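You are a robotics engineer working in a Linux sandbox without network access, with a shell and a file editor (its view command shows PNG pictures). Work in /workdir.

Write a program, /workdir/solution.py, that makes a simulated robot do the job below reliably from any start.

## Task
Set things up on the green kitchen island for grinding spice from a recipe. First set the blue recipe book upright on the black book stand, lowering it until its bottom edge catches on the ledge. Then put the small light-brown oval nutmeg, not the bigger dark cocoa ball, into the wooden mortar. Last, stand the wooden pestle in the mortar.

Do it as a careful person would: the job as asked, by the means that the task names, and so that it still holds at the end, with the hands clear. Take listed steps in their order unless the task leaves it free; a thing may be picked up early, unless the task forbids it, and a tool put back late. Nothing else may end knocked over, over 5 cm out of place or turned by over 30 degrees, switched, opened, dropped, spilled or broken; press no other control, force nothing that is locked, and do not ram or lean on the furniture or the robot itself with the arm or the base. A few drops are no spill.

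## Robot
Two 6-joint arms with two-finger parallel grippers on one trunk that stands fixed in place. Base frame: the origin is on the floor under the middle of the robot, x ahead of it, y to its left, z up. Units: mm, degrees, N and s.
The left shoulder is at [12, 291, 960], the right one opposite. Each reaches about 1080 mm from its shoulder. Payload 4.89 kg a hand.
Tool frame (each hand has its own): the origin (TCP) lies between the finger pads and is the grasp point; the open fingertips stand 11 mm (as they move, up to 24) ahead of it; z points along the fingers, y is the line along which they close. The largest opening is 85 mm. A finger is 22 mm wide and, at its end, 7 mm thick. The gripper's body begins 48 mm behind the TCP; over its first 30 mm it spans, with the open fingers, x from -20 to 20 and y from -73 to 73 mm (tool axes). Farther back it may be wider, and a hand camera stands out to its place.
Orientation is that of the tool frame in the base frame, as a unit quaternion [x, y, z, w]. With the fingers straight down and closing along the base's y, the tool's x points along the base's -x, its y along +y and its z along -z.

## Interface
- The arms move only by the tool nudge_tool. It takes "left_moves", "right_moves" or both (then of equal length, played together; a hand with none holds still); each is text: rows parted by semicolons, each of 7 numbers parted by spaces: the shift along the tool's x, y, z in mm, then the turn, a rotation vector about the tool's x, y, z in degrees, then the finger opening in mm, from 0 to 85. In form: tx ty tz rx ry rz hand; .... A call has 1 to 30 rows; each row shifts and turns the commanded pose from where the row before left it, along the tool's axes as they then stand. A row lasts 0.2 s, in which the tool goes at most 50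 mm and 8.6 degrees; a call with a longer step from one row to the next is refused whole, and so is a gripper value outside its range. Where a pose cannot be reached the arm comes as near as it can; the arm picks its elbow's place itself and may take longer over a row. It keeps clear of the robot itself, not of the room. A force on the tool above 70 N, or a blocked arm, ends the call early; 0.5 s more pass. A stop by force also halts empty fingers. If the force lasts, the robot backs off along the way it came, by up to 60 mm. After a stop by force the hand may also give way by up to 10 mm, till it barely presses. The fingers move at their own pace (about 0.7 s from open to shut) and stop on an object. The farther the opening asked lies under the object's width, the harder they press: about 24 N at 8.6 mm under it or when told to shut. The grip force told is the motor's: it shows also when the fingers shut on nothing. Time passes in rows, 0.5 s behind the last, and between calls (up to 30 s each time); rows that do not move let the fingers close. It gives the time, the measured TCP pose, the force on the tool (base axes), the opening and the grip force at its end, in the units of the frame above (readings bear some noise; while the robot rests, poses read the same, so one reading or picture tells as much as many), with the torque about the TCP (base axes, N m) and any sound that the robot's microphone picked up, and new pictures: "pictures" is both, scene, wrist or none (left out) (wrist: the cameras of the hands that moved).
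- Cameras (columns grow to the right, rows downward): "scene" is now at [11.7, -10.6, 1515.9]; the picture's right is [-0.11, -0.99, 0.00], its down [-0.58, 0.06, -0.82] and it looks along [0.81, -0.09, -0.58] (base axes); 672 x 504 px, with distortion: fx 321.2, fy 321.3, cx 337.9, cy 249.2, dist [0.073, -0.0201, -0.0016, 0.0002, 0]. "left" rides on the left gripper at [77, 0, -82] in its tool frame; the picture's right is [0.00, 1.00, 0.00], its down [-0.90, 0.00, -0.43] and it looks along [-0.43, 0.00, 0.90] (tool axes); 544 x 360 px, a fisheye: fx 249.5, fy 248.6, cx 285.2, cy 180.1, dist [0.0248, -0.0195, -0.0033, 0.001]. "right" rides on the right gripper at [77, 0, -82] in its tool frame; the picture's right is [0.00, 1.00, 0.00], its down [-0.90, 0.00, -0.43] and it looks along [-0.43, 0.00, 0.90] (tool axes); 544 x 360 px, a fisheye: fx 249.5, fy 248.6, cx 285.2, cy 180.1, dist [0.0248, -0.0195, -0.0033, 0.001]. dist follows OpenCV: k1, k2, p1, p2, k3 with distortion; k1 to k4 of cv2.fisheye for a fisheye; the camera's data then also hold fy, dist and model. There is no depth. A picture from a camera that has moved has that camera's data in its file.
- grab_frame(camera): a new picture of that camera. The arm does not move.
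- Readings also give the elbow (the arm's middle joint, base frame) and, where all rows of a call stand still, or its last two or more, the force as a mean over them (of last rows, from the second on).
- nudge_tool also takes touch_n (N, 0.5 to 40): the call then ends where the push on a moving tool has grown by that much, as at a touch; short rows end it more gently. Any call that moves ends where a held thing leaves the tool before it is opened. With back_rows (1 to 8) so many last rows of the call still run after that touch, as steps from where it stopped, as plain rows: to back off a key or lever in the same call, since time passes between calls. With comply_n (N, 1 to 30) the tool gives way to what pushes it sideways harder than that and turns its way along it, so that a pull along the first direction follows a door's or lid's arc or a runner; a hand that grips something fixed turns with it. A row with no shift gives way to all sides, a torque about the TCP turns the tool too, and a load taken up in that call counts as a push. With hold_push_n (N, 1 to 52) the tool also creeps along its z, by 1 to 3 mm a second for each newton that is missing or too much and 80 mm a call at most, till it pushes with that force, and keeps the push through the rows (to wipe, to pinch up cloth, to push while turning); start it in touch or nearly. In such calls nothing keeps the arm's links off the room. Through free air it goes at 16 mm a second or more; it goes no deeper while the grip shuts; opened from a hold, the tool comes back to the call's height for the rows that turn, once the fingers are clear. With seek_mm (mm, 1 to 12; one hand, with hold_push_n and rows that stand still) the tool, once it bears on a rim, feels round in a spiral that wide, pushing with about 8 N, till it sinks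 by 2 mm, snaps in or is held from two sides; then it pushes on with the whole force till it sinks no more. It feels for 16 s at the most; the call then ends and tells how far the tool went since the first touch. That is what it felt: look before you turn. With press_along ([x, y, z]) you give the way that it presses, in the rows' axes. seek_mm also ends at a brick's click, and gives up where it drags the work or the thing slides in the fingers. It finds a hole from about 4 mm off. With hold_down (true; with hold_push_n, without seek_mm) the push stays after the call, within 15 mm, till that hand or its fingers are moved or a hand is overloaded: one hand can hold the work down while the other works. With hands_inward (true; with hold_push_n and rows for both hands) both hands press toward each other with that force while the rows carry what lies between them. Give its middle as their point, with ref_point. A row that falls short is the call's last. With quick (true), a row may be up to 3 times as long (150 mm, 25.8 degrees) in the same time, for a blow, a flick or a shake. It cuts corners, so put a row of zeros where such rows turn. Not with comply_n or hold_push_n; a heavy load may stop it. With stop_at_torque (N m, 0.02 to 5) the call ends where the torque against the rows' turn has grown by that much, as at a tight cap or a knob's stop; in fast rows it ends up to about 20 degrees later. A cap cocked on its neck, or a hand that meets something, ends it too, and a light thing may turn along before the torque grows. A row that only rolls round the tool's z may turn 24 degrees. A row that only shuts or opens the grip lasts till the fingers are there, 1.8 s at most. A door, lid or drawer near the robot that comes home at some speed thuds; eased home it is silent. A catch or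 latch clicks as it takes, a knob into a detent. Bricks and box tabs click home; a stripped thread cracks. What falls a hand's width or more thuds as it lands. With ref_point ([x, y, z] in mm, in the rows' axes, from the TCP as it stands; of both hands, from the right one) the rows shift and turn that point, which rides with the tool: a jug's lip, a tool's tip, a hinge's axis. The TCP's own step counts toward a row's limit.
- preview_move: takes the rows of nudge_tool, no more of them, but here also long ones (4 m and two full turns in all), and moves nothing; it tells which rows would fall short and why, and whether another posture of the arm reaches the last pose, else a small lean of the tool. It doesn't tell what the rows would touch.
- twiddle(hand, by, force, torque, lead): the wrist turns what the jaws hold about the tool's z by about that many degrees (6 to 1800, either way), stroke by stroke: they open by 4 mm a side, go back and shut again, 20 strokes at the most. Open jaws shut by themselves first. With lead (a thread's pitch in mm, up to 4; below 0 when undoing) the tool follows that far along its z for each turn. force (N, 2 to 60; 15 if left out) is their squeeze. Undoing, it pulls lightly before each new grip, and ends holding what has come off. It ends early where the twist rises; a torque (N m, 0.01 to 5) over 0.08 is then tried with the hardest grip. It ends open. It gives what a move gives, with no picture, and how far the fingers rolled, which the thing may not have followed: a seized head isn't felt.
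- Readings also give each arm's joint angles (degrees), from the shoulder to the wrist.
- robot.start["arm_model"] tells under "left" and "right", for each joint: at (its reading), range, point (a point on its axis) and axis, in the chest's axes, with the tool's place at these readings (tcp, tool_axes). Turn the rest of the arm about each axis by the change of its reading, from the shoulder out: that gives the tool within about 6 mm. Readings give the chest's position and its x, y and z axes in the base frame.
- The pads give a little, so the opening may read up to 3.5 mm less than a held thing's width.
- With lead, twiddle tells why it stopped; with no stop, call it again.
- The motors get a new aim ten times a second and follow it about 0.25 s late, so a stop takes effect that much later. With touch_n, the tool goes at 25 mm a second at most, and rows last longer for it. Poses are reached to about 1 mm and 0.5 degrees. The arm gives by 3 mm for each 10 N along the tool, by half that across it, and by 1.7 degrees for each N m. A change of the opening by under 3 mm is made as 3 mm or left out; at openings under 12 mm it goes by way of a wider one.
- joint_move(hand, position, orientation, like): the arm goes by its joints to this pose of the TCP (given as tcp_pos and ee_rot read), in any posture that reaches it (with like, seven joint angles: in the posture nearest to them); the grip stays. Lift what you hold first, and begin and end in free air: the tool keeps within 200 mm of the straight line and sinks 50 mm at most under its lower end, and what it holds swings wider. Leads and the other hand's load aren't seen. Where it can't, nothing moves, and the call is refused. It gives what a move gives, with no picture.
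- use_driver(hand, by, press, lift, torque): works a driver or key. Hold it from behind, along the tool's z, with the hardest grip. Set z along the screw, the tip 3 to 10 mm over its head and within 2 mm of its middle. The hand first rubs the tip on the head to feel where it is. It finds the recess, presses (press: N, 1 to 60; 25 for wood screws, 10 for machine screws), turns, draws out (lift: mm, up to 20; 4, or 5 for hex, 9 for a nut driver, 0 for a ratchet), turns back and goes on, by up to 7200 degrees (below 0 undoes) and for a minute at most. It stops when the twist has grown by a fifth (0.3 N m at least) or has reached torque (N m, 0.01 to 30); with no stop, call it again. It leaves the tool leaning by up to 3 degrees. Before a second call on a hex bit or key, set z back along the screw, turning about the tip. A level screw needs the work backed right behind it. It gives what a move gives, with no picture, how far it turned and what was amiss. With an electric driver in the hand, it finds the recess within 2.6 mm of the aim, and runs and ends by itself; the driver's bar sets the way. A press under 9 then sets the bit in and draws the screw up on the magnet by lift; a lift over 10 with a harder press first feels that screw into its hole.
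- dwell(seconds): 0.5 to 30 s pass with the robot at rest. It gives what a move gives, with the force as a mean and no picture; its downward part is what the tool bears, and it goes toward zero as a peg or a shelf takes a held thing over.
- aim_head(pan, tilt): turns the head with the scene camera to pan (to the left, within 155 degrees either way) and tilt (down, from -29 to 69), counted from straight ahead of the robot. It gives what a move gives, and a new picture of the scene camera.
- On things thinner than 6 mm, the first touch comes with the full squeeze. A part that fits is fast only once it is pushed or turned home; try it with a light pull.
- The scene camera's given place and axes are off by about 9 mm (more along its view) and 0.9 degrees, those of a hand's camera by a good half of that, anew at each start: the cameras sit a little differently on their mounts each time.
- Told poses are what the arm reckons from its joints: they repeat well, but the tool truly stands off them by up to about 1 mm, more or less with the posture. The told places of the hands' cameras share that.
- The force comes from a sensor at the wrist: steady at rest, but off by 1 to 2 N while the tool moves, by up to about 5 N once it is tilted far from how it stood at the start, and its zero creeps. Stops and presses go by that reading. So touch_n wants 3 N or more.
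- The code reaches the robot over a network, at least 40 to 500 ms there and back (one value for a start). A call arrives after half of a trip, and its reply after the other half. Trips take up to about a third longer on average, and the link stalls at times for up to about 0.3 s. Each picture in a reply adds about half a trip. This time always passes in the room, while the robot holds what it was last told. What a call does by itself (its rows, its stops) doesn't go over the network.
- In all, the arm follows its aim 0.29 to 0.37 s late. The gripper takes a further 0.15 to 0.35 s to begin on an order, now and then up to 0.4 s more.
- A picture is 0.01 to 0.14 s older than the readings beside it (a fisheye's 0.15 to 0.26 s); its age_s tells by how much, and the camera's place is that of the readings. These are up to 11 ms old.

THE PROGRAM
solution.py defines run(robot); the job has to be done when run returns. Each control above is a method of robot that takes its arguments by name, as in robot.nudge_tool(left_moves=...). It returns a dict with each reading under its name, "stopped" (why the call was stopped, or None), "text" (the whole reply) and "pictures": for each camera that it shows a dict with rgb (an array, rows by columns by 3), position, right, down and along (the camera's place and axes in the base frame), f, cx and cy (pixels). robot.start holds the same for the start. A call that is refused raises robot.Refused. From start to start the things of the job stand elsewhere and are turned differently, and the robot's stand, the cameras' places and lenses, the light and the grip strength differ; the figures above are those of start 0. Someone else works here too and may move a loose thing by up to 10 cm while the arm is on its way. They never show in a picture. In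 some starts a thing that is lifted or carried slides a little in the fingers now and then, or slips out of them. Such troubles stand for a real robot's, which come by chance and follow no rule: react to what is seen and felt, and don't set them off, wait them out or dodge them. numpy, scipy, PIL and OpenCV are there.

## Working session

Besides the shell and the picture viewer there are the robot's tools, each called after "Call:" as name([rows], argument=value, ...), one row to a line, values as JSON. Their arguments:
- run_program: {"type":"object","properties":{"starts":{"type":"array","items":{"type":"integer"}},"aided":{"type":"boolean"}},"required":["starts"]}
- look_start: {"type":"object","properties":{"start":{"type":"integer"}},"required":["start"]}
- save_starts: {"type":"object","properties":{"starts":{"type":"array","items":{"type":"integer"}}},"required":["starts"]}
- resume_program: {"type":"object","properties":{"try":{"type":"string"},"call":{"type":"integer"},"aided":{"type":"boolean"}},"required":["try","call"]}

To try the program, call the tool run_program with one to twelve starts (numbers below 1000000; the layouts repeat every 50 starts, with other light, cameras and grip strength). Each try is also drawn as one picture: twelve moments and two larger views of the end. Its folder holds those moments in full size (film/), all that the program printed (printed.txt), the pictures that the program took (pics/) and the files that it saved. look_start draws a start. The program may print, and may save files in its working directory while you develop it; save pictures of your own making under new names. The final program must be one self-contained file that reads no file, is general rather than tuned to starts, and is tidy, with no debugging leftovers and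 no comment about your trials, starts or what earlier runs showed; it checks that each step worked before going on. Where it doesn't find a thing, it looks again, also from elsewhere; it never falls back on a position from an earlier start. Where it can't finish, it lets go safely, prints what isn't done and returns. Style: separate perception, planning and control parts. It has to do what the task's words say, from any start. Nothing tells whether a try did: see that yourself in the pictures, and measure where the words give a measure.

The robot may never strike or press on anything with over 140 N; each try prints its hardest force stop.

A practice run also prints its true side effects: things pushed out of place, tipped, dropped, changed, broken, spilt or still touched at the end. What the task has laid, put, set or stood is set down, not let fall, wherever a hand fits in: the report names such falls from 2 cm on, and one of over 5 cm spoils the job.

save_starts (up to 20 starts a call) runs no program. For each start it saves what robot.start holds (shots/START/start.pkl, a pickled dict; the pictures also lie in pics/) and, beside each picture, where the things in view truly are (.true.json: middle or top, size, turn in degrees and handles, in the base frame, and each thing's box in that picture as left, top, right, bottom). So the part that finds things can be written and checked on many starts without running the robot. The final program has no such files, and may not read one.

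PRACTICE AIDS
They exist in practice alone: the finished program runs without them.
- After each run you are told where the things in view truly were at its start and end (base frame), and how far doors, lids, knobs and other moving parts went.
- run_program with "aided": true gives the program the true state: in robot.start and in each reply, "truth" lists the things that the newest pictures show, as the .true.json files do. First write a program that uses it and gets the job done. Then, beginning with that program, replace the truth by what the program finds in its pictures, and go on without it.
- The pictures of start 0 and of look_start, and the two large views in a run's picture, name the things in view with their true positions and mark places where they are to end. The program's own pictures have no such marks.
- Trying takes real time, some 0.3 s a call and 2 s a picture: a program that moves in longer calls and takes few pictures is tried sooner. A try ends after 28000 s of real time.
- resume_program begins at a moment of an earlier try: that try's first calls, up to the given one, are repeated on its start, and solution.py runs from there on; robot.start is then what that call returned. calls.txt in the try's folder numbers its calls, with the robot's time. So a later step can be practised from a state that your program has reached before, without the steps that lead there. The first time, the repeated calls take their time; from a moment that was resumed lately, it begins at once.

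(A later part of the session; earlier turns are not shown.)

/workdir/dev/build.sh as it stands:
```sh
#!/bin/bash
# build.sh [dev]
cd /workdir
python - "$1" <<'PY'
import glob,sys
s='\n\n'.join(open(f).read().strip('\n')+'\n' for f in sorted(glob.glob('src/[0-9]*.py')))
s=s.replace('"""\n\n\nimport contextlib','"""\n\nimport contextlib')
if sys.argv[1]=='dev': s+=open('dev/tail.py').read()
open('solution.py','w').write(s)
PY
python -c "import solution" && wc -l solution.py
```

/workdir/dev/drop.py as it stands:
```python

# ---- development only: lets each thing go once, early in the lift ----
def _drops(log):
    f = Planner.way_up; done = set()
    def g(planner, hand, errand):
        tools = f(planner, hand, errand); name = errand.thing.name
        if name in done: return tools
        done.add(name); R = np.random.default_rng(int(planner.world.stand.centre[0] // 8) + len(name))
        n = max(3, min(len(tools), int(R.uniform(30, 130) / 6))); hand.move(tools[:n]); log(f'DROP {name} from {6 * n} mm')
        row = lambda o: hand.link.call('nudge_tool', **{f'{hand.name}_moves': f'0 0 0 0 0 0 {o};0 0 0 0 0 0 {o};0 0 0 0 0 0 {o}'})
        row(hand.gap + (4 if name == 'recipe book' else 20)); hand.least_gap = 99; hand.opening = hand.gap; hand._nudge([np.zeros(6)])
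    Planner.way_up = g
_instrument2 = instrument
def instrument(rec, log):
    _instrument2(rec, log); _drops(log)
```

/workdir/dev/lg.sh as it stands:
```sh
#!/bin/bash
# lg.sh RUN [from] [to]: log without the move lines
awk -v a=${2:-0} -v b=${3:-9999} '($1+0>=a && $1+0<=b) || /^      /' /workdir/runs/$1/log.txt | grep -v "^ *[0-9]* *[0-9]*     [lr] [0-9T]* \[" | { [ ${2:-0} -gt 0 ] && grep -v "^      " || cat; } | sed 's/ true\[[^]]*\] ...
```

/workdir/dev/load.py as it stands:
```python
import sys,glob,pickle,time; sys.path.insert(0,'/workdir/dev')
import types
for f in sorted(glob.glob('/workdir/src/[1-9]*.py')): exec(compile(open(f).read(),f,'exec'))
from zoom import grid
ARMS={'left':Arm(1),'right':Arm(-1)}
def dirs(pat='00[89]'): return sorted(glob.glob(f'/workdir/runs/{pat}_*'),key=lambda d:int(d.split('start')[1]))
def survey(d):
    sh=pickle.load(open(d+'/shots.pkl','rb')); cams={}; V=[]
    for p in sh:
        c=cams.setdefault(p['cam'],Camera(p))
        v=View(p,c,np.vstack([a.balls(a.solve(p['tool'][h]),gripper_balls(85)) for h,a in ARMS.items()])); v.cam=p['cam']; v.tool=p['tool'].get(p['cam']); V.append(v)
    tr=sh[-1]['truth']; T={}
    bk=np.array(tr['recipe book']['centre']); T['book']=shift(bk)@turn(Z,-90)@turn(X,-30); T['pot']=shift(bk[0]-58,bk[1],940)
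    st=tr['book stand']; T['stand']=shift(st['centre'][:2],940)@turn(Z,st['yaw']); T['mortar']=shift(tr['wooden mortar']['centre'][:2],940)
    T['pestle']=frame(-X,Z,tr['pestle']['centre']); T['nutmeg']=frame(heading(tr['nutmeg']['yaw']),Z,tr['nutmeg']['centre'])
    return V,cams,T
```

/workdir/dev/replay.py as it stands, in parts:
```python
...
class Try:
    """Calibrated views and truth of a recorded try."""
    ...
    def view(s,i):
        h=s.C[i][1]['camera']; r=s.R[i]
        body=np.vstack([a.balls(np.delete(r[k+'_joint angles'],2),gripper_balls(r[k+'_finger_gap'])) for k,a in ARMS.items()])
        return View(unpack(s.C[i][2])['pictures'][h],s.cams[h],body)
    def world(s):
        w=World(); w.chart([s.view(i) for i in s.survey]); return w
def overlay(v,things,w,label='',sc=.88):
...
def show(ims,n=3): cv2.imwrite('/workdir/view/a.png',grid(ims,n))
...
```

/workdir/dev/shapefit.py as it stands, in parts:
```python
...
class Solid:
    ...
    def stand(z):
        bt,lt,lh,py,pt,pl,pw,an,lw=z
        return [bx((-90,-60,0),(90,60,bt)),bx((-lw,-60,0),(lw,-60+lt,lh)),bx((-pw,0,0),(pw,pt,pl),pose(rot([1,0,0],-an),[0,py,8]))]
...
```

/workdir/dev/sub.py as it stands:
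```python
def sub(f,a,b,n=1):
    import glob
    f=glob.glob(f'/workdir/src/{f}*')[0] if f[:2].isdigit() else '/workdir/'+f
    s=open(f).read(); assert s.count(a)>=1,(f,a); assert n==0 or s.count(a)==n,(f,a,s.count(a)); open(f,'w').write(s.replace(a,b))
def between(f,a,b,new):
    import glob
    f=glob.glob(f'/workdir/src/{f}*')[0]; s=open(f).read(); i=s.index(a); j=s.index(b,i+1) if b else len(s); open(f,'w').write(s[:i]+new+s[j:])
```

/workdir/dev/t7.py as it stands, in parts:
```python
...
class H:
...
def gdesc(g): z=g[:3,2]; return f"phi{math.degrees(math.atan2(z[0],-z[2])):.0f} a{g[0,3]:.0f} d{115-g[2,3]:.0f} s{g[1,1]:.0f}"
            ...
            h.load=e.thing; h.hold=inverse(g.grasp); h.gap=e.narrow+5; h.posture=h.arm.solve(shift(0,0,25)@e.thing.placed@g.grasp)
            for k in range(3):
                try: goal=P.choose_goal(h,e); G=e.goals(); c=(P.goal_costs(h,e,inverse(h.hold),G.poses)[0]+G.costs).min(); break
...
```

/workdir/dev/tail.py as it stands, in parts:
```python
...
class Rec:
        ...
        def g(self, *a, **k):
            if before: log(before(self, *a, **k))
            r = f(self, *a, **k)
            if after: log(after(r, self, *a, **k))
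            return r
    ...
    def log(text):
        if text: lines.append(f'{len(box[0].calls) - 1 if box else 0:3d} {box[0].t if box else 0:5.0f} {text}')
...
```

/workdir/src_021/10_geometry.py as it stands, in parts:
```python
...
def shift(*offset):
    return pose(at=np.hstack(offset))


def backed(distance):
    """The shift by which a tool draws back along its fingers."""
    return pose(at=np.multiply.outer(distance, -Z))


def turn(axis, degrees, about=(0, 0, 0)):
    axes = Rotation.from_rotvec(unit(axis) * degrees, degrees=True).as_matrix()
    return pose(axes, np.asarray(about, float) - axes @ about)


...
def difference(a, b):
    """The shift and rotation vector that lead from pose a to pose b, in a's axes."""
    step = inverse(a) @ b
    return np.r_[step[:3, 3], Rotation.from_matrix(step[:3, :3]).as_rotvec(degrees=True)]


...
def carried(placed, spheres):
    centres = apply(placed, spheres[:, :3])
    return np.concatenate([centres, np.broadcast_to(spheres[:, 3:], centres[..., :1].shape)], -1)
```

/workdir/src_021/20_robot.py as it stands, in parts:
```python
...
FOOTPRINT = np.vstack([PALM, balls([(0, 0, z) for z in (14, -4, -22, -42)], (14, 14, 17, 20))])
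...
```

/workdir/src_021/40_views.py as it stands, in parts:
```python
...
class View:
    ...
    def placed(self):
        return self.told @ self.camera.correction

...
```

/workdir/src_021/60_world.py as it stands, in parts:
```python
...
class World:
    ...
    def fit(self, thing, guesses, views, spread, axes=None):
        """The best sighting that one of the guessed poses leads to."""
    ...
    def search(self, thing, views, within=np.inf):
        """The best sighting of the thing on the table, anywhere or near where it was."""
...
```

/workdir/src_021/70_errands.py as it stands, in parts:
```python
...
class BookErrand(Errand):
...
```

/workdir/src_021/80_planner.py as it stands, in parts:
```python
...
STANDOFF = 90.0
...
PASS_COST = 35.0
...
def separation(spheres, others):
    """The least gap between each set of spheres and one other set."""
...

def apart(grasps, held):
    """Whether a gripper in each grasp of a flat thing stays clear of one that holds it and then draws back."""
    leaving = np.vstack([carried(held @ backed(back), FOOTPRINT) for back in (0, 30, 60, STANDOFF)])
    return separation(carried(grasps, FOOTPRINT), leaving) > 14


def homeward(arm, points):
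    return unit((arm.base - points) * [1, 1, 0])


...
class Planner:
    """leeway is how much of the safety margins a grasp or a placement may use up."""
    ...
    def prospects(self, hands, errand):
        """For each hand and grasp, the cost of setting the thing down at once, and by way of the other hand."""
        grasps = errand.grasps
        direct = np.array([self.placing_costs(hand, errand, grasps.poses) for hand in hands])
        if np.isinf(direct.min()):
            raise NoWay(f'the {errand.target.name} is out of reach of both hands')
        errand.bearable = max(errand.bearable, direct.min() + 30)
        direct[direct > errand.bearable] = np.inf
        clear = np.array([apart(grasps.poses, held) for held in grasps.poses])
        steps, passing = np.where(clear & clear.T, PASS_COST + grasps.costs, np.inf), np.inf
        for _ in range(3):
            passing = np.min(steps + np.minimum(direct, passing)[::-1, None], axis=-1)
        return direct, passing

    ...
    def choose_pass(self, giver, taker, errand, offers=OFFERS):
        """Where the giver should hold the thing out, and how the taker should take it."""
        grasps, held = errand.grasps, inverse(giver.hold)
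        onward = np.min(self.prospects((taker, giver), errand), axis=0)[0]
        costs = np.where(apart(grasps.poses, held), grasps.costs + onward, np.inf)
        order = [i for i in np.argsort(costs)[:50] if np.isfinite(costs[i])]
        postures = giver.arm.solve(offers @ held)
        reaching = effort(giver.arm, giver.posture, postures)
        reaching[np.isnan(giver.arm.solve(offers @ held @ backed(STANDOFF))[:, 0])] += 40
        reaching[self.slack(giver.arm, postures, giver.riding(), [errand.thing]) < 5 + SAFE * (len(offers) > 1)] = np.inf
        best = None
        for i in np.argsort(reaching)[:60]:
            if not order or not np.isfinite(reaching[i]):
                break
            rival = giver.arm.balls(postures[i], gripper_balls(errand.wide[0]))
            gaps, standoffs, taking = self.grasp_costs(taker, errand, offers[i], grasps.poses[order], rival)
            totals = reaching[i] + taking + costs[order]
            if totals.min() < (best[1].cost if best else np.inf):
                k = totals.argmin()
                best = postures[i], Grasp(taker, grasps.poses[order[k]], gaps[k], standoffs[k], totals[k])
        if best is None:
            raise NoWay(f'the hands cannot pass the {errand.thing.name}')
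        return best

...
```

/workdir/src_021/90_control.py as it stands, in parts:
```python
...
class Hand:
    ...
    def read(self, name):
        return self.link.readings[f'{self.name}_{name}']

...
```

View /workdir/runs/021_start66/film.png

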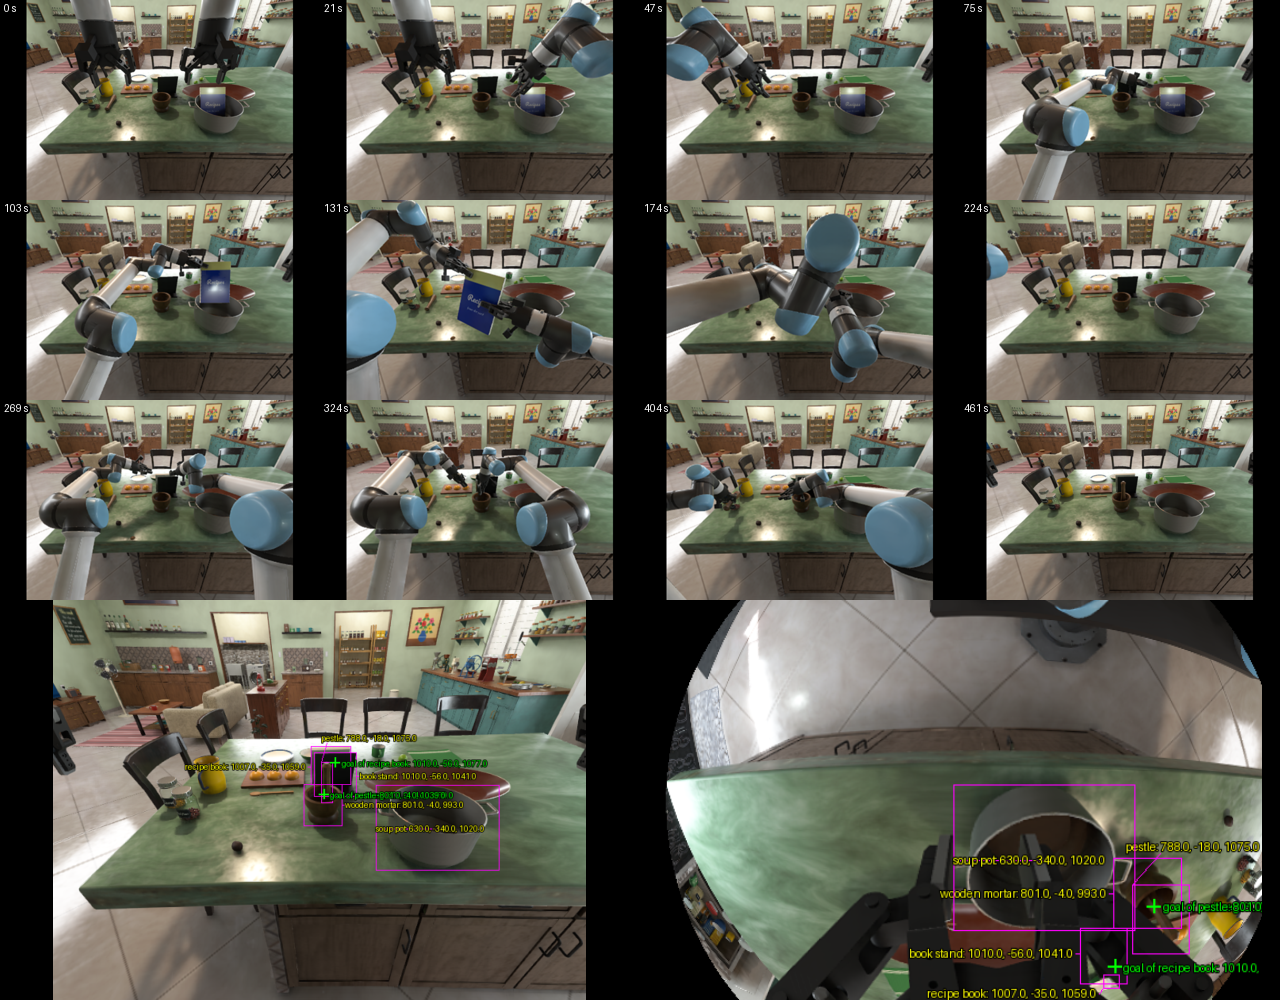

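```bash
cd /workdir; awk '$1>=117 && $1<=142' runs/021_start66/log.txt | cut -c1-190 | grep -v "grasp\|PICK"; echo; dev/lg.sh 021_start61 70 85; echo; dev/lg.sh 021_start16 26 175 | grep -v "locate stand\|goal at"
```

```text
117   342   locate pestle v2 True [0.74/140] err[2 0 0] true[859 414 961] yaw-180.0 tilt9 up90 pep14/64.2
118   348     l 24T [820 412 970] g50.0/50.4 0.1N F[2.6, -2.4, 1.1] 
119   350     l 1 [820 412 970] g0.00/27.3 28.6N F[2.5, -2.7, 1.3] 
120   354     l 23 [ 793  412 1088] g0.00/0.0 23.2N F[2.9, -2.3, 1.8] stopped in row 21 (left hand): the held thing left the tool; the commanded pose is now the measured one
121   357 PRINT Trying again: the pestle slipped out of the fingers.
123   357   locate pestle v2 True [0.17/132 s0.61/118] err[-1  1  0] true[785 458 961] yaw-174.0 tilt109 up91 pep14/51.4
124   360     l 1 [ 793  412 1088] g50.0/50.0 0.0N F[3.2, -2.5, 1.7] 
125   363     l 9 [ 701  450 1044] g50.0/50.0 0.0N F[2.6, -2.0, 1.7] 
126   367     r 12 [ 786  125 1156] g33.0/33.2 0.0N F[-3.0, 1.2, -0.4] 
128   367   locate pestle v2 True [0.72/141] err[0 0 0] true[785 458 961] yaw-174.0 tilt109 up91 pep14/41.1
129   373     l 24T [747 455 968] g50.0/50.0 0.1N F[1.9, -1.8, 1.4] 
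130   374     l 1 [747 455 968] g0.00/27.3 28.5N F[2.4, -2.1, 1.3] 
131   378     l 23 [ 724  453 1063] g0.00/0.0 24.0N F[2.1, -1.1, 1.2] stopped in row 17 (left hand): the held thing left the tool; the commanded pose is now the measured one
132   381 PRINT Trying again: the pestle slipped out of the fingers.
134   381   locate pestle v2 True [0.63/126] err[ 3  1 -1] true[734 454 961] yaw-177.0 tilt118 up91 pep14/32.9
135   383     l 1 [ 724  454 1063] g50.0/50.4 0.1N F[2.3, -1.3, 1.5] 
136   385     l 6 [ 667  451 1046] g50.0/50.4 0.0N F[2.4, -1.7, 1.5] 
137   390     r 19 [ 674  114 1130] g33.0/33.2 0.0N F[-2.7, 1.6, -0.9] 
139   390   locate pestle v2 True [0.68/145] err[ 3  0 -1] true[734 454 961] yaw-177.0 tilt118 up91 pep14/26.3
140   396     l 24T [713 452 970] g50.0/50.4 0.0N F[2.1, -1.5, 1.9] 
141   398     l 1 [713 452 970] g0.00/27.6 29.4N F[2.0, -2.0, 1.5] 
142   404     l 23 [ 685  450 1090] g0.00/27.6 29.3N F[2.0, -1.6, -1.9] 
142   404 SET_DOWN pestle
142   404   goal at[-14 -17 135] up0

 70 177 locate stand v2 True [0.49/158 s0.54/158] err[ 4 -4 0] yaw168.0 tilt0 up0
 70 177 follow True [0.74/164 0.73/164] [-1.2 0.1 0.4 0.3 -0.1 -0.5] err[ 1 -2 1] yaw169.0 tilt4
 74 185 locate book v2 True [0.46/240 s0.73/296 0.73/296] err[ 1 -1 1] yaw168.0 tilt5 up23
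 74 185 PICK_UP nutmeg
 74 185 grasp left cost15 gap46 so90 at[16 0 0] z[-1. 0. 0.] phi-90 s1
 80 208 locate nutmeg v2 True [0.66/81] err[-1 -1 0] yaw49.0 tilt0 up90 pep83/2.5

 26 60 chart 0.89/580 0.84/518 0.84/343 0.78/805 0.89/367 0.81/248
 26 60 PICK_UP book
 26 60 grasp left cost269 gap40 so90 at[-68 0 94] z[ 0.94 0. -0.34] phi70 s1
 31 86 locate book v2 True [0.59/157 s0.56/177] err[-1 -1 0] yaw-90.0 tilt12 up29
 35 106 SET_DOWN book
 35 106 PASS_OVER book
 35 106 pass right cost191 gap40 so90 at[44 0 5] z[-1. 0. -0.] phi-90 s-1
 40 124 follow True [0.12/150 0.80/155] [ 3.4 0.1 3.2 -0.6 10.3 0.5] err[ 1 -1 0] yaw-123.0 tilt10
 40 124 pass right cost190 gap40 so90 at[ 0 0 84] z[-0.26 0. -0.97] phi-15 s1
 42 133 follow True [0.80/223 0.79/223] [-0.1 0. 0.1 0.2 0. -0.2] err[ 0 -1 0] yaw-123.0 tilt10
 47 154 SET_DOWN book
 47 154 PASS_OVER book
 47 154 pass left cost224 gap40 so90 at[-44 0 5] z[ 0.97 0. -0.26] phi75 s-1
 51 162 follow True [0.79/181 0.79/181] [-0.5 0.4 1.3 0.1 0.1 -0.3] err[ 0 -1 -1] yaw-120.0 tilt2
 51 162 pass left cost225 gap40 so90 at[-44 0 5] z[ 0.97 0. -0.26] phi75 s-1
 54 174 follow True [0.73/252 0.73/253] [-0.3 0.3 0. 0.2 0. -0.2] err[ 0 -1 -1] yaw-120.0 tilt2
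 59 194 SET_DOWN book
 59 194 PASS_OVER book
 59 194 pass right cost189 gap40 so90 at[44 0 5] z[-1. 0. -0.] phi-90 s-1
 63 204 follow True [0.76/155 0.77/153] [ 0.8 -0.7 -0.2 0.2 -0.3 0.3] err[1 0 0] yaw-120.0 tilt18
 63 204 pass right cost189 gap40 so90 at[ 0 0 84] z[-0.26 0. -0.97] phi-15 s1
 65 212 follow True [0.70/232 0.70/232] [ 0.1 -0.2 0.2 -0.3 -0.1 0.2] err[0 0 0] yaw-120.0 tilt18
 70 232 SET_DOWN book
 70 232 PASS_OVER book
 70 232 pass left cost223 gap40 so90 at[-44 0 5] z[ 0.97 0. -0.26] phi75 s-1
 74 242 follow True [0.81/178 0.82/178] [-0.4 0.4 0.6 0.2 -0.5 -0.5] err[ 0 -1 0] yaw-120.0 tilt18
 74 242 pass left cost225 gap40 so90 at[-44 0 5] z[ 0.97 0. -0.26] phi75 s-1
 76 250 follow True [0.68/277 0.67/277] [-0.1 0.3 -0.1 0.1 -0. -0.2] err[ 0 -1 1] yaw-120.0 tilt18
 81 272 SET_DOWN book
 81 272 PASS_OVER book
 81 272 pass right cost188 gap40 so90 at[44 0 5] z[-1. 0. -0.] phi-90 s-1
 85 283 follow True [0.52/98 0.52/98 0.51/98] [-0.2 -0.3 0.3 -0. -0.2 0.1] err[-1 -2 -1] yaw-120.0 tilt18
 85 283 pass right cost190 gap40 so90 at[44 0 5] z[-1. 0. -0.] phi-90 s-1
 88 297 follow True [0.46/213 0.46/213 0.46/213] [-0.2 -0.2 0.2 -0.1 -0.1 -0.2] err[-1 -2 -1] yaw-120.0 tilt18
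 93 318 SET_DOWN book
 93 318 PASS_OVER book
 93 318 pass left cost161 gap40 so90 at[68 0 94] z[-0.9 0. -0.44] phi-64 s1
 97 330 follow True [0.77/179 0.77/179] [-0.7 -0.3 1.4 0. -0.4 0. ] err[ 0 -1 -1] yaw180.0 tilt18
 97 330 pass left cost157 gap40 so90 at[68 0 94] z[-0.9 0. -0.44] phi-64 s1
100 344 follow True [0.74/245 0.74/245] [-0.1 0.5 0.2 0.1 -0.1 -0.3] err[ 0 0 -1] yaw180.0 tilt18
105 366 SET_DOWN book
105 366 PRINT Trying again: there is no free way for the arm.
109 382 locate mortar v2 True [0.81/148] err[ 0 -1 0] yaw-143.0 tilt0 up0 pep14/6.8
109 382 SET_DOWN book
116 412 follow True [0.21/168 0.36/151 0.59/123] [-8.7 -0.2 6.2 -0.3 19.9 -0.5] err[ 1 -2 -2] yaw70.0 tilt52
116 412 PASS_OVER book
116 412 pass right cost179 gap40 so90 at[-44 0 50] z[ 0.97 0. -0.26] phi75 s1
122 438 follow True [0.68/168 0.70/170] [ 0.4 0.1 3.5 -0.2 -1.6 -0.1] err[-1 -1 0] yaw60.0 tilt18
122 438 pass right cost179 gap40 so90 at[-44 0 50] z[ 0.97 0. -0.26] phi75 s-1
124 446 follow True [0.70/300 0.69/299] [ 1.1 -0.2 0.7 0.2 -0.4 0.3] err[ 0 -2 0] yaw60.0 tilt18
129 465 SET_DOWN book
129 465 PASS_OVER book
129 465 pass left cost139 gap40 so90 at[68 0 84] z[-0.9 0. -0.44] phi-64 s1
133 477 follow True [0.76/222 0.74/226] [-1. -0.3 0.6 -0.2 0.7 0.3] err[ 0 -1 -1] yaw60.0 tilt2
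133 477 pass left cost139 gap40 so90 at[68 0 84] z[-0.94 0. -0.34] phi-70 s1
135 486 follow True [0.79/331 0.79/331] [-0.3 -0.1 -0.1 -0.2 0.1 0. ] err[ 0 -1 -1] yaw60.0 tilt2
140 508 SET_DOWN book
145 523 follow True [0.62/128 0.69/129] [ 1.4 -0.2 1.7 -0.2 -2.4 -0.1] err[ 0 -1 1] yaw102.0 tilt1
148 528 follow True [0.66/138 0.65/139] [-0.4 -0.2 -0.4 -0.1 -0. -0. ] err[ 1 -1 1] yaw102.0 tilt2
151 534 follow True [0.66/138 0.65/138] [-0.4 -0.1 -0.1 -0. 0.1 0. ] err[0 0 1] yaw102.0 tilt2
152 538 PRINT Trying again: the book did not come down on the stand as it should.
152 538 SET_DOWN book
156 543 follow True [0.65/136 0.65/136] [ 0. -0.3 -0. 0.1 0. 0. ] err[0 0 0] yaw102.0 tilt2
159 548 follow True [0.67/139 0.67/139] [ 0. 0.3 0.2 -0.1 -0. -0.1] err[0 0 0] yaw102.0 tilt2
160 553 PRINT Trying again: the book did not come down on the stand as it should.
160 553 SET_DOWN book
160 553 PASS_OVER book
160 553 pass right cost183 gap40 so90 at[-46 0 73] z[ 0.97 0. -0.26] phi75 s1
165 572 follow True [0.43/164 0.64/161] [ 0.9 0.5 0.7 0.5 -5. -0.1] err[-1 -1 0] yaw59.0 tilt38
165 572 pass right cost181 gap40 so90 at[-44 0 5] z[ 1. 0. -0.] phi90 s1
167 580 follow True [0.64/258 0.64/258] [-0.1 0.3 0. 0.5 -0. 0.2] err[ 0 -1 0] yaw59.0 tilt38
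172 600 SET_DOWN book
172 600 PASS_OVER book
172 600 pass left cost142 gap40 so90 at[62 0 94] z[-0.87 0. -0.5 ] phi-60 s1
```

```bash
cd /workdir/dev; cat > t51.py <<'EOF'
from replay import *
T=Try('021_start61'); w=T.world(); true=w.stand.placed.copy(); print(true[:3,3],T.truths[40]['book stand'])
ims=[]
for I in ([40,41],[43,44],[46,47],[49,50]):
    V=[T.view(i) for i in I]
    M,job=None,None
    b=T.truths[I[-1]]['recipe book']; w.book.placed=shift(b['centre'])@turn(Z,b['yaw'])@turn(X,-14)
    for sp in ((1.5,1.5,.3,0,0,1),(3,3,.3,0,0,2),w.stand.spread):
        s=w.fit(w.stand,[true],V,sp); print(I,sp,f'{s.rating:.2f}/{s.seen}',difference(true,s.placed).round(1))
    if len(ims)<4:
        w.stand.placed=true; ims+=[overlay(v,[w.stand],w) for v in V]
show(ims,2)
EOF
python t51.py
```

```text
[850.39593857  51.83500566 939.24587354] {'name': 'book stand', 'centre': [850.0, 50.0, 1041.0], 'size': [180.0, 120.0, 202.0], 'yaw': 168.0, 'tilt': 0, 'foot_top_z': [940.0, 1142.0]}
[40, 41] (1.5, 1.5, 0.3, 0, 0, 1) 0.44/107 [ 2.4  2.   0.1 -0.   0.  -0.1]
[40, 41] (3, 3, 0.3, 0, 0, 2) 0.50/107 [3.1 2.3 0.1 0.  0.  0. ]
[40, 41] (40, 40, 0.3, 0, 0, 20) 0.52/107 [3.5 2.7 0.1 0.  0.  0.4]
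[43, 44] (1.5, 1.5, 0.3, 0, 0, 1) 0.33/98 [ 0.1  1.9  0.1 -0.   0.  -0.1]
[43, 44] (3, 3, 0.3, 0, 0, 2) 0.52/101 [-3.4  4.2  0.1 -0.  -0.   0.7]
[43, 44] (40, 40, 0.3, 0, 0, 20) 0.55/103 [-6.9  5.9  0.  -0.   0.   1.4]
[46, 47] (1.5, 1.5, 0.3, 0, 0, 1) 0.41/112 [ 1.8  1.   0.1 -0.   0.  -0.2]
[46, 47] (3, 3, 0.3, 0, 0, 2) 0.42/112 [ 2.4  1.   0.1  0.  -0.  -0.3]
[46, 47] (40, 40, 0.3, 0, 0, 20) 0.43/112 [ 2.6  1.1  0.1  0.  -0.  -0.3]
[49, 50] (1.5, 1.5, 0.3, 0, 0, 1) 0.37/100 [-0.   1.9  0.2 -0.   0.  -0. ]
[49, 50] (3, 3, 0.3, 0, 0, 2) 0.47/101 [-2.   2.9  0.1  0.   0.   0.2]
[49, 50] (40, 40, 0.3, 0, 0, 20) 0.55/106 [-8.   5.4  0.  -0.   0.   1.3]
```

View /workdir/view/a.png

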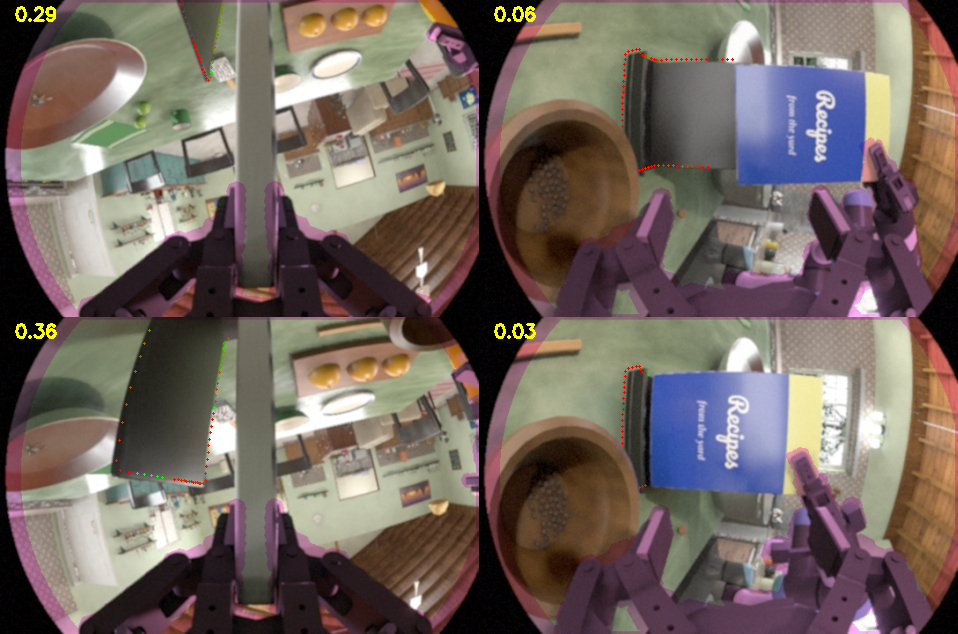

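```bash
cd /workdir; python - <<'EOF'
import glob,re,numpy as np,collections
out=[];C=collections.defaultdict(list)
for f in sorted(glob.glob('runs/0[12][0-9]_*/log.txt')):
    r=f.split('/')[1]
    if int(r[:3])<16: continue
    L=open(f).read().splitlines(); last=None; errs=[]
    for l in L:
        m=re.search(r'locate book stand v\d+ True \[.*?\] err\[(.*?)\]',l)
        if m: e=np.array(m.group(1).split(),float); errs.append(np.hypot(*e[:2]))
        m=re.search(r'PRINT (.*)',l)
        if m: C[m.group(1)[:70]].append(r.replace('_start',':'))
    if errs: out.append((max(errs),errs[-1],r))
print([f'{r} {a:.0f}/{b:.0f}' for a,b,r in sorted(out,reverse=True)[:14]], len(out), np.median([o[1] for o in out]))
for k,v in C.items(): print(k,dict(collections.Counter(v)))
EOF
```

```text
['021_start61 8/6', '019_start83 7/7', '016_start5 6/6', '017_start22 6/1', '021_start65 5/4', '017_start27 5/5', '019_start88 4/4', '019_start51 4/4', '016_start11 4/4', '016_start13 4/3', '020_start86 4/4', '017_start28 4/0', '019_start73 4/4', '020_start69 4/3'] 66 1.4142135623730951
Trying again: the pestle slipped out of the fingers. {'016:10': 1, '016:12': 1, '021:66': 2}
Trying again: the fingers met something on their way to the recipe boo {'016:13': 7, '016:17': 1, '017:16': 6, '017:29': 1, '018:30': 1, '018:32': 1, '018:37': 1, '020:86': 14}
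Trying again: the left arm did not get there: it fell short. {'016:13': 1, '019:55': 1}
Trying again: the recipe book did not come down on the book stand as i {'016:18': 4, '017:27': 1, '020:66': 22, '021:16': 2}
Trying again: no hand can take the recipe book where it lies. {'017:16': 1, '020:86': 1}
Trying again: the recipe book does not come to rest over the book stan {'017:19': 2, '017:27': 1, '021:61': 1}
Trying again: the pestle did not come down on the mortar as it should. {'017:26': 1, '020:69': 1, '020:88': 2}
Trying again: the right arm did not get there: it fell short. {'019:55': 1, '019:64': 1}
Trying again: the right arm did not get there: stopped in row 3 (right {'019:55': 1}
Trying again: no hand can take the pestle where it lies. {'019:55': 3, '020:55': 1, '020:56': 1, '020:88': 1}
Trying again: the left arm did not get there: stopped in row 9 (left h {'019:55': 1}
Trying again: the fingers met something on their way to the pestle. {'019:55': 1}
Trying again: no hand can take the nutmeg where it lies. {'019:57': 1, '019:73': 1}
Trying again: the mortar is out of reach with this grasp. {'019:83': 3}
Trying again: there is no free way for the arm. {'019:85': 1, '020:62': 1, '020:66': 1, '021:16': 1, '021:66': 1}
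Giving up: too many attempts failed. Not done: the recipe book on the  {'020:66': 1, '020:81': 1, '020:86': 1}
Trying again: the recipe book slipped out of the fingers. {'020:81': 1}
Trying again: the recipe book is not to be seen. {'020:81': 27}
```

```bash
cd /workdir/dev; cat > t52.py <<'EOF'
from t7 import *
d=[d for d in dirs() if d.endswith('start16')][0]; w=world(d); P=Planner(w); e=BookErrand(w); hs=[H('right'),H('left')]
direct,passing=P.prospects(hs,e); G=e.grasps
print('bearable',e.bearable)
fin=[(hs[h].name,i) for h in (0,1) for i in np.where(np.isfinite(direct[h]))[0]]
def sep(g,held):
    leaving = np.vstack([carried(held @ backed(back), FOOTPRINT) for back in (0, 30, 60, STANDOFF)])
    return separation(carried(g[None], FOOTPRINT), leaving)[0]
def find(s): return [i for i,g in enumerate(G.poses) if gdesc(g)==s][0]
for n,i in fin:
    print(n,gdesc(G.poses[i]),f'{direct[int(n=="left")][i]:.0f}+{G.costs[i]:.0f}',[f'{sep(G.poses[i],G.poses[find(s)]):.0f}/{sep(G.poses[find(s)],G.poses[i]):.0f}' for s in ('phi-15 a0 d31 s1','phi-90 a44 d110 s-1','phi75 a-44 d65 s1')])
EOF
python t52.py
```

```text
bearable 131.91434959841237
left phi-64 a68 d21 s1 114+34 ['2/21', '14/15', '67/67']
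left phi-64 a68 d21 s-1 114+34 ['22/22', '-24/-4', '67/67']
left phi-70 a68 d21 s1 112+34 ['16/21', '4/5', '67/67']
left phi-70 a68 d21 s-1 112+34 ['21/21', '-37/-17', '67/67']
left phi-75 a62 d13 s1 109+42 ['12/12', '3/3', '67/67']
left phi-75 a62 d13 s-1 109+42 ['12/12', '-36/-18', '67/67']
left phi-60 a62 d13 s1 117+42 ['-14/7', '29/29', '66/66']
left phi-60 a62 d13 s-1 117+42 ['12/13', '-7/8', '66/66']
left phi-64 a68 d13 s1 105+52 ['0/19', '22/23', '71/71']
left phi-64 a68 d13 s-1 105+52 ['19/19', '-16/4', '71/71']
left phi-70 a68 d13 s1 102+52 ['14/18', '12/13', '71/71']
left phi-70 a68 d13 s-1 102+52 ['18/18', '-29/-9', '71/71']
left phi-76 a68 d13 s1 106+52 ['17/17', '2/3', '72/72']
left phi-76 a68 d13 s-1 106+52 ['17/17', '-38/-21', '72/72']
```

```bash
cd /workdir/dev; grep -c PASS_OVER ../runs/0{16,17,18,19,20,21}_*/log.txt | grep -v ":0" | sed 's/..\/runs\///; s/\/log.txt//' | tr '\n' ' '; python - <<'EOF'
from sub import *
between('80','def apart(grasps, held):','def homeward','''def crowding(grasps, held):
    """The cost of a gripper in each grasp of a flat thing being near one that holds it and then draws back."""
    leaving = np.vstack([carried(held @ backed(back), FOOTPRINT) for back in (0, 30, 60, STANDOFF)])
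    gaps = separation(carried(grasps, FOOTPRINT), leaving)
    return np.where(gaps > 14, 3 * np.maximum(32 - gaps, 0), np.inf)


''')
sub('80','''        clear = np.array([apart(grasps.poses, held) for held in grasps.poses])
        steps, passing = np.where(clear & clear.T, PASS_COST + grasps.costs, np.inf), np.inf
''','''        crowded = np.array([crowding(grasps.poses, held) for held in grasps.poses])
        steps, passing = PASS_COST + grasps.costs + np.maximum(crowded, crowded.T), np.inf
''')
sub('80','costs = np.where(apart(grasps.poses, held), grasps.costs + onward, np.inf)','costs = grasps.costs + crowding(grasps.poses, held) + onward')
EOF
sed -i 's/for k in range(3):/for k in range(6):/' t7.py; python t7.py "[16]" | cut -c1-300
```

```text
016_start0:2 016_start10:1 016_start12:2 016_start13:9 016_start9:1 017_start16:14 017_start22:1 018_start33:3 018_start34:1 020_start52:1 020_start62:2 020_start66:6 021_start16:10 021_start36:1 021_start66:2 021_start86:1 16 | l 290 g40 phi70 a-68 d21 s1 pass 211 phi-90 a44 d110 s-1 pass 208 phi-60 a62 d13 s1 !!there is no free way for the arm | l 25 g46  ->17 L2/924 sl25 t2 | l 23 g50  ->0 L4/924 sl8 t1
```

```bash
cd /workdir; dev/lg.sh 021_start16 172 215 | grep -v "locate stand"; echo; dev/lg.sh 021_start66 26 88 | grep -v "locate stand"
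```

```text
172 600 SET_DOWN book
172 600 PASS_OVER book
172 600 pass left cost142 gap40 so90 at[62 0 94] z[-0.87 0. -0.5 ] phi-60 s1
176 614 follow True [0.69/175 0.69/175] [-0.1 0.4 0.3 0.2 -0.3 0.2] err[-1 -1 0] yaw60.0 tilt2
176 614 pass left cost143 gap40 so90 at[62 0 94] z[-0.87 0. -0.5 ] phi-60 s1
178 622 follow True [0.71/279 0.71/279] [ 0.1 0. -0. 0.1 -0. 0.1] err[-1 -1 0] yaw60.0 tilt2
183 643 SET_DOWN book
183 643 goal at[ 12 -2 121] up16
188 658 follow True [0.27/134 0.66/142] [-3.9 -0.4 5.6 -0. -7.1 -0.3] err[ 1 -1 0] yaw99.0 tilt4
188 658 goal at[ 12 -2 121] up16
191 663 follow True [0.51/125 0.68/130] [-0. -0.1 1.6 -0.2 -4.6 0.1] err[1 0 0] yaw103.0 tilt5
191 663 goal at[ 12 -2 121] up16
194 666 follow True [0.67/115 0.66/115] [-0. -0.3 0.2 -0.1 0.1 0.1] err[ 1 -1 0] yaw102.0 tilt2
194 666 goal at[ 12 -2 121] up16
198 672 follow True [0.67/116 0.67/116] [-0.3 -0.1 0.1 -0.1 -0.2 -0. ] err[1 0 0] yaw102.0 tilt2
202 680 locate book v2 True [0.28/225 s0.66/150 0.67/150 0.20/15] err[1 0 0] yaw93.0 tilt7 up25
202 680 PICK_UP nutmeg
202 680 grasp right cost15 gap46 so90 at[16 0 0] z[-1. 0. 0.] phi-90 s-1
207 696 locate nutmeg v2 True [0.75/79] err[-1 -1 0] yaw107.0 tilt0 up90 pep14/5.4
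212 714 SET_DOWN nutmeg
212 714 goal at[10 18 51] up78

 26 52 chart 0.82/575 0.78/538 0.84/334 0.75/783 0.84/316 0.86/245
 26 52 PICK_UP book
 26 52 grasp left cost266 gap40 so90 at[-68 0 94] z[ 0.94 0. -0.34] phi70 s1
 31 79 locate book v2 True [0.59/181 s0.62/178] err[ 1 -1 1] yaw-90.0 tilt12 up29
 35 96 SET_DOWN book
 35 96 PASS_OVER book
 35 96 pass right cost190 gap40 so90 at[44 0 5] z[-1. 0. -0.] phi-90 s-1
 41 115 follow True [0.61/160 0.76/160] [ 0.3 0.1 0.3 -0.9 4.5 0.8] err[ 1 -1 0] yaw-121.0 tilt4
 41 115 pass right cost190 gap40 so90 at[44 0 5] z[-1. 0. -0.] phi-90 s-1
 44 125 follow True [0.70/227 0.70/227] [-0.2 -0.1 0.4 -0. -0. -0.1] err[ 1 -1 0] yaw-121.0 tilt5
 49 144 SET_DOWN book
 49 144 PASS_OVER book
 49 144 pass left cost160 gap40 so90 at[ 62 0 102] z[-0.87 0. -0.5 ] phi-60 s1
 53 156 follow True [0.71/170 0.71/168] [ 0.1 -0.3 1.2 0.7 0. -0.4] err[ 0 -1 1] yaw-180.0 tilt38
 53 156 pass left cost156 gap40 so90 at[ 62 0 102] z[-0.87 0. -0.5 ] phi-60 s1
 56 167 follow True [0.72/238 0.72/238] [ 0.3 -0.6 0.3 -0.2 -0.1 0.1] err[ 1 -1 1] yaw-180.0 tilt38
 60 180 PRINT Trying again: there is no free way for the arm.
 66 206 locate mortar v2 True [0.82/166] err[ 0 -1 0] yaw-143.0 tilt0 up0 pep-5/7.0
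 66 206 SET_DOWN book
 66 206 goal at[ 12 -2 121] up16
 74 245 follow True [0.43/133 0.51/126 0.51/125] [ 0.3 -0.4 0.7 -0.2 -5.5 -0.1] err[ 2 -1 0] yaw98.0 tilt34
 74 245 goal at[ 12 -2 121] up16
 77 250 follow True [0.64/110 0.63/110] [-0.1 -0.3 -0.5 -0. -0.2 0.1] err[ 1 0 -1] yaw101.0 tilt2
 77 250 goal at[ 12 -2 121] up16
 81 255 follow True [0.60/108 0.60/104 0.61/104] [ 0.9 0.1 -0.8 -0.1 -0. -0.1] err[1 0 0] yaw101.0 tilt2
 85 264 locate book v2 True [0.58/197 s0.58/196 0.58/196] err[1 1 1] yaw93.0 tilt7 up25
 85 264 PICK_UP nutmeg
 85 264 grasp right cost14 gap46 so90 at[16 0 0] z[-1. 0. 0.] phi-90 s-1
```

```bash
cd /workdir; dev/build.sh dev; cat dev/drop.py >> solution.py; python -c "import solution"
```

```text
1930 solution.py
```

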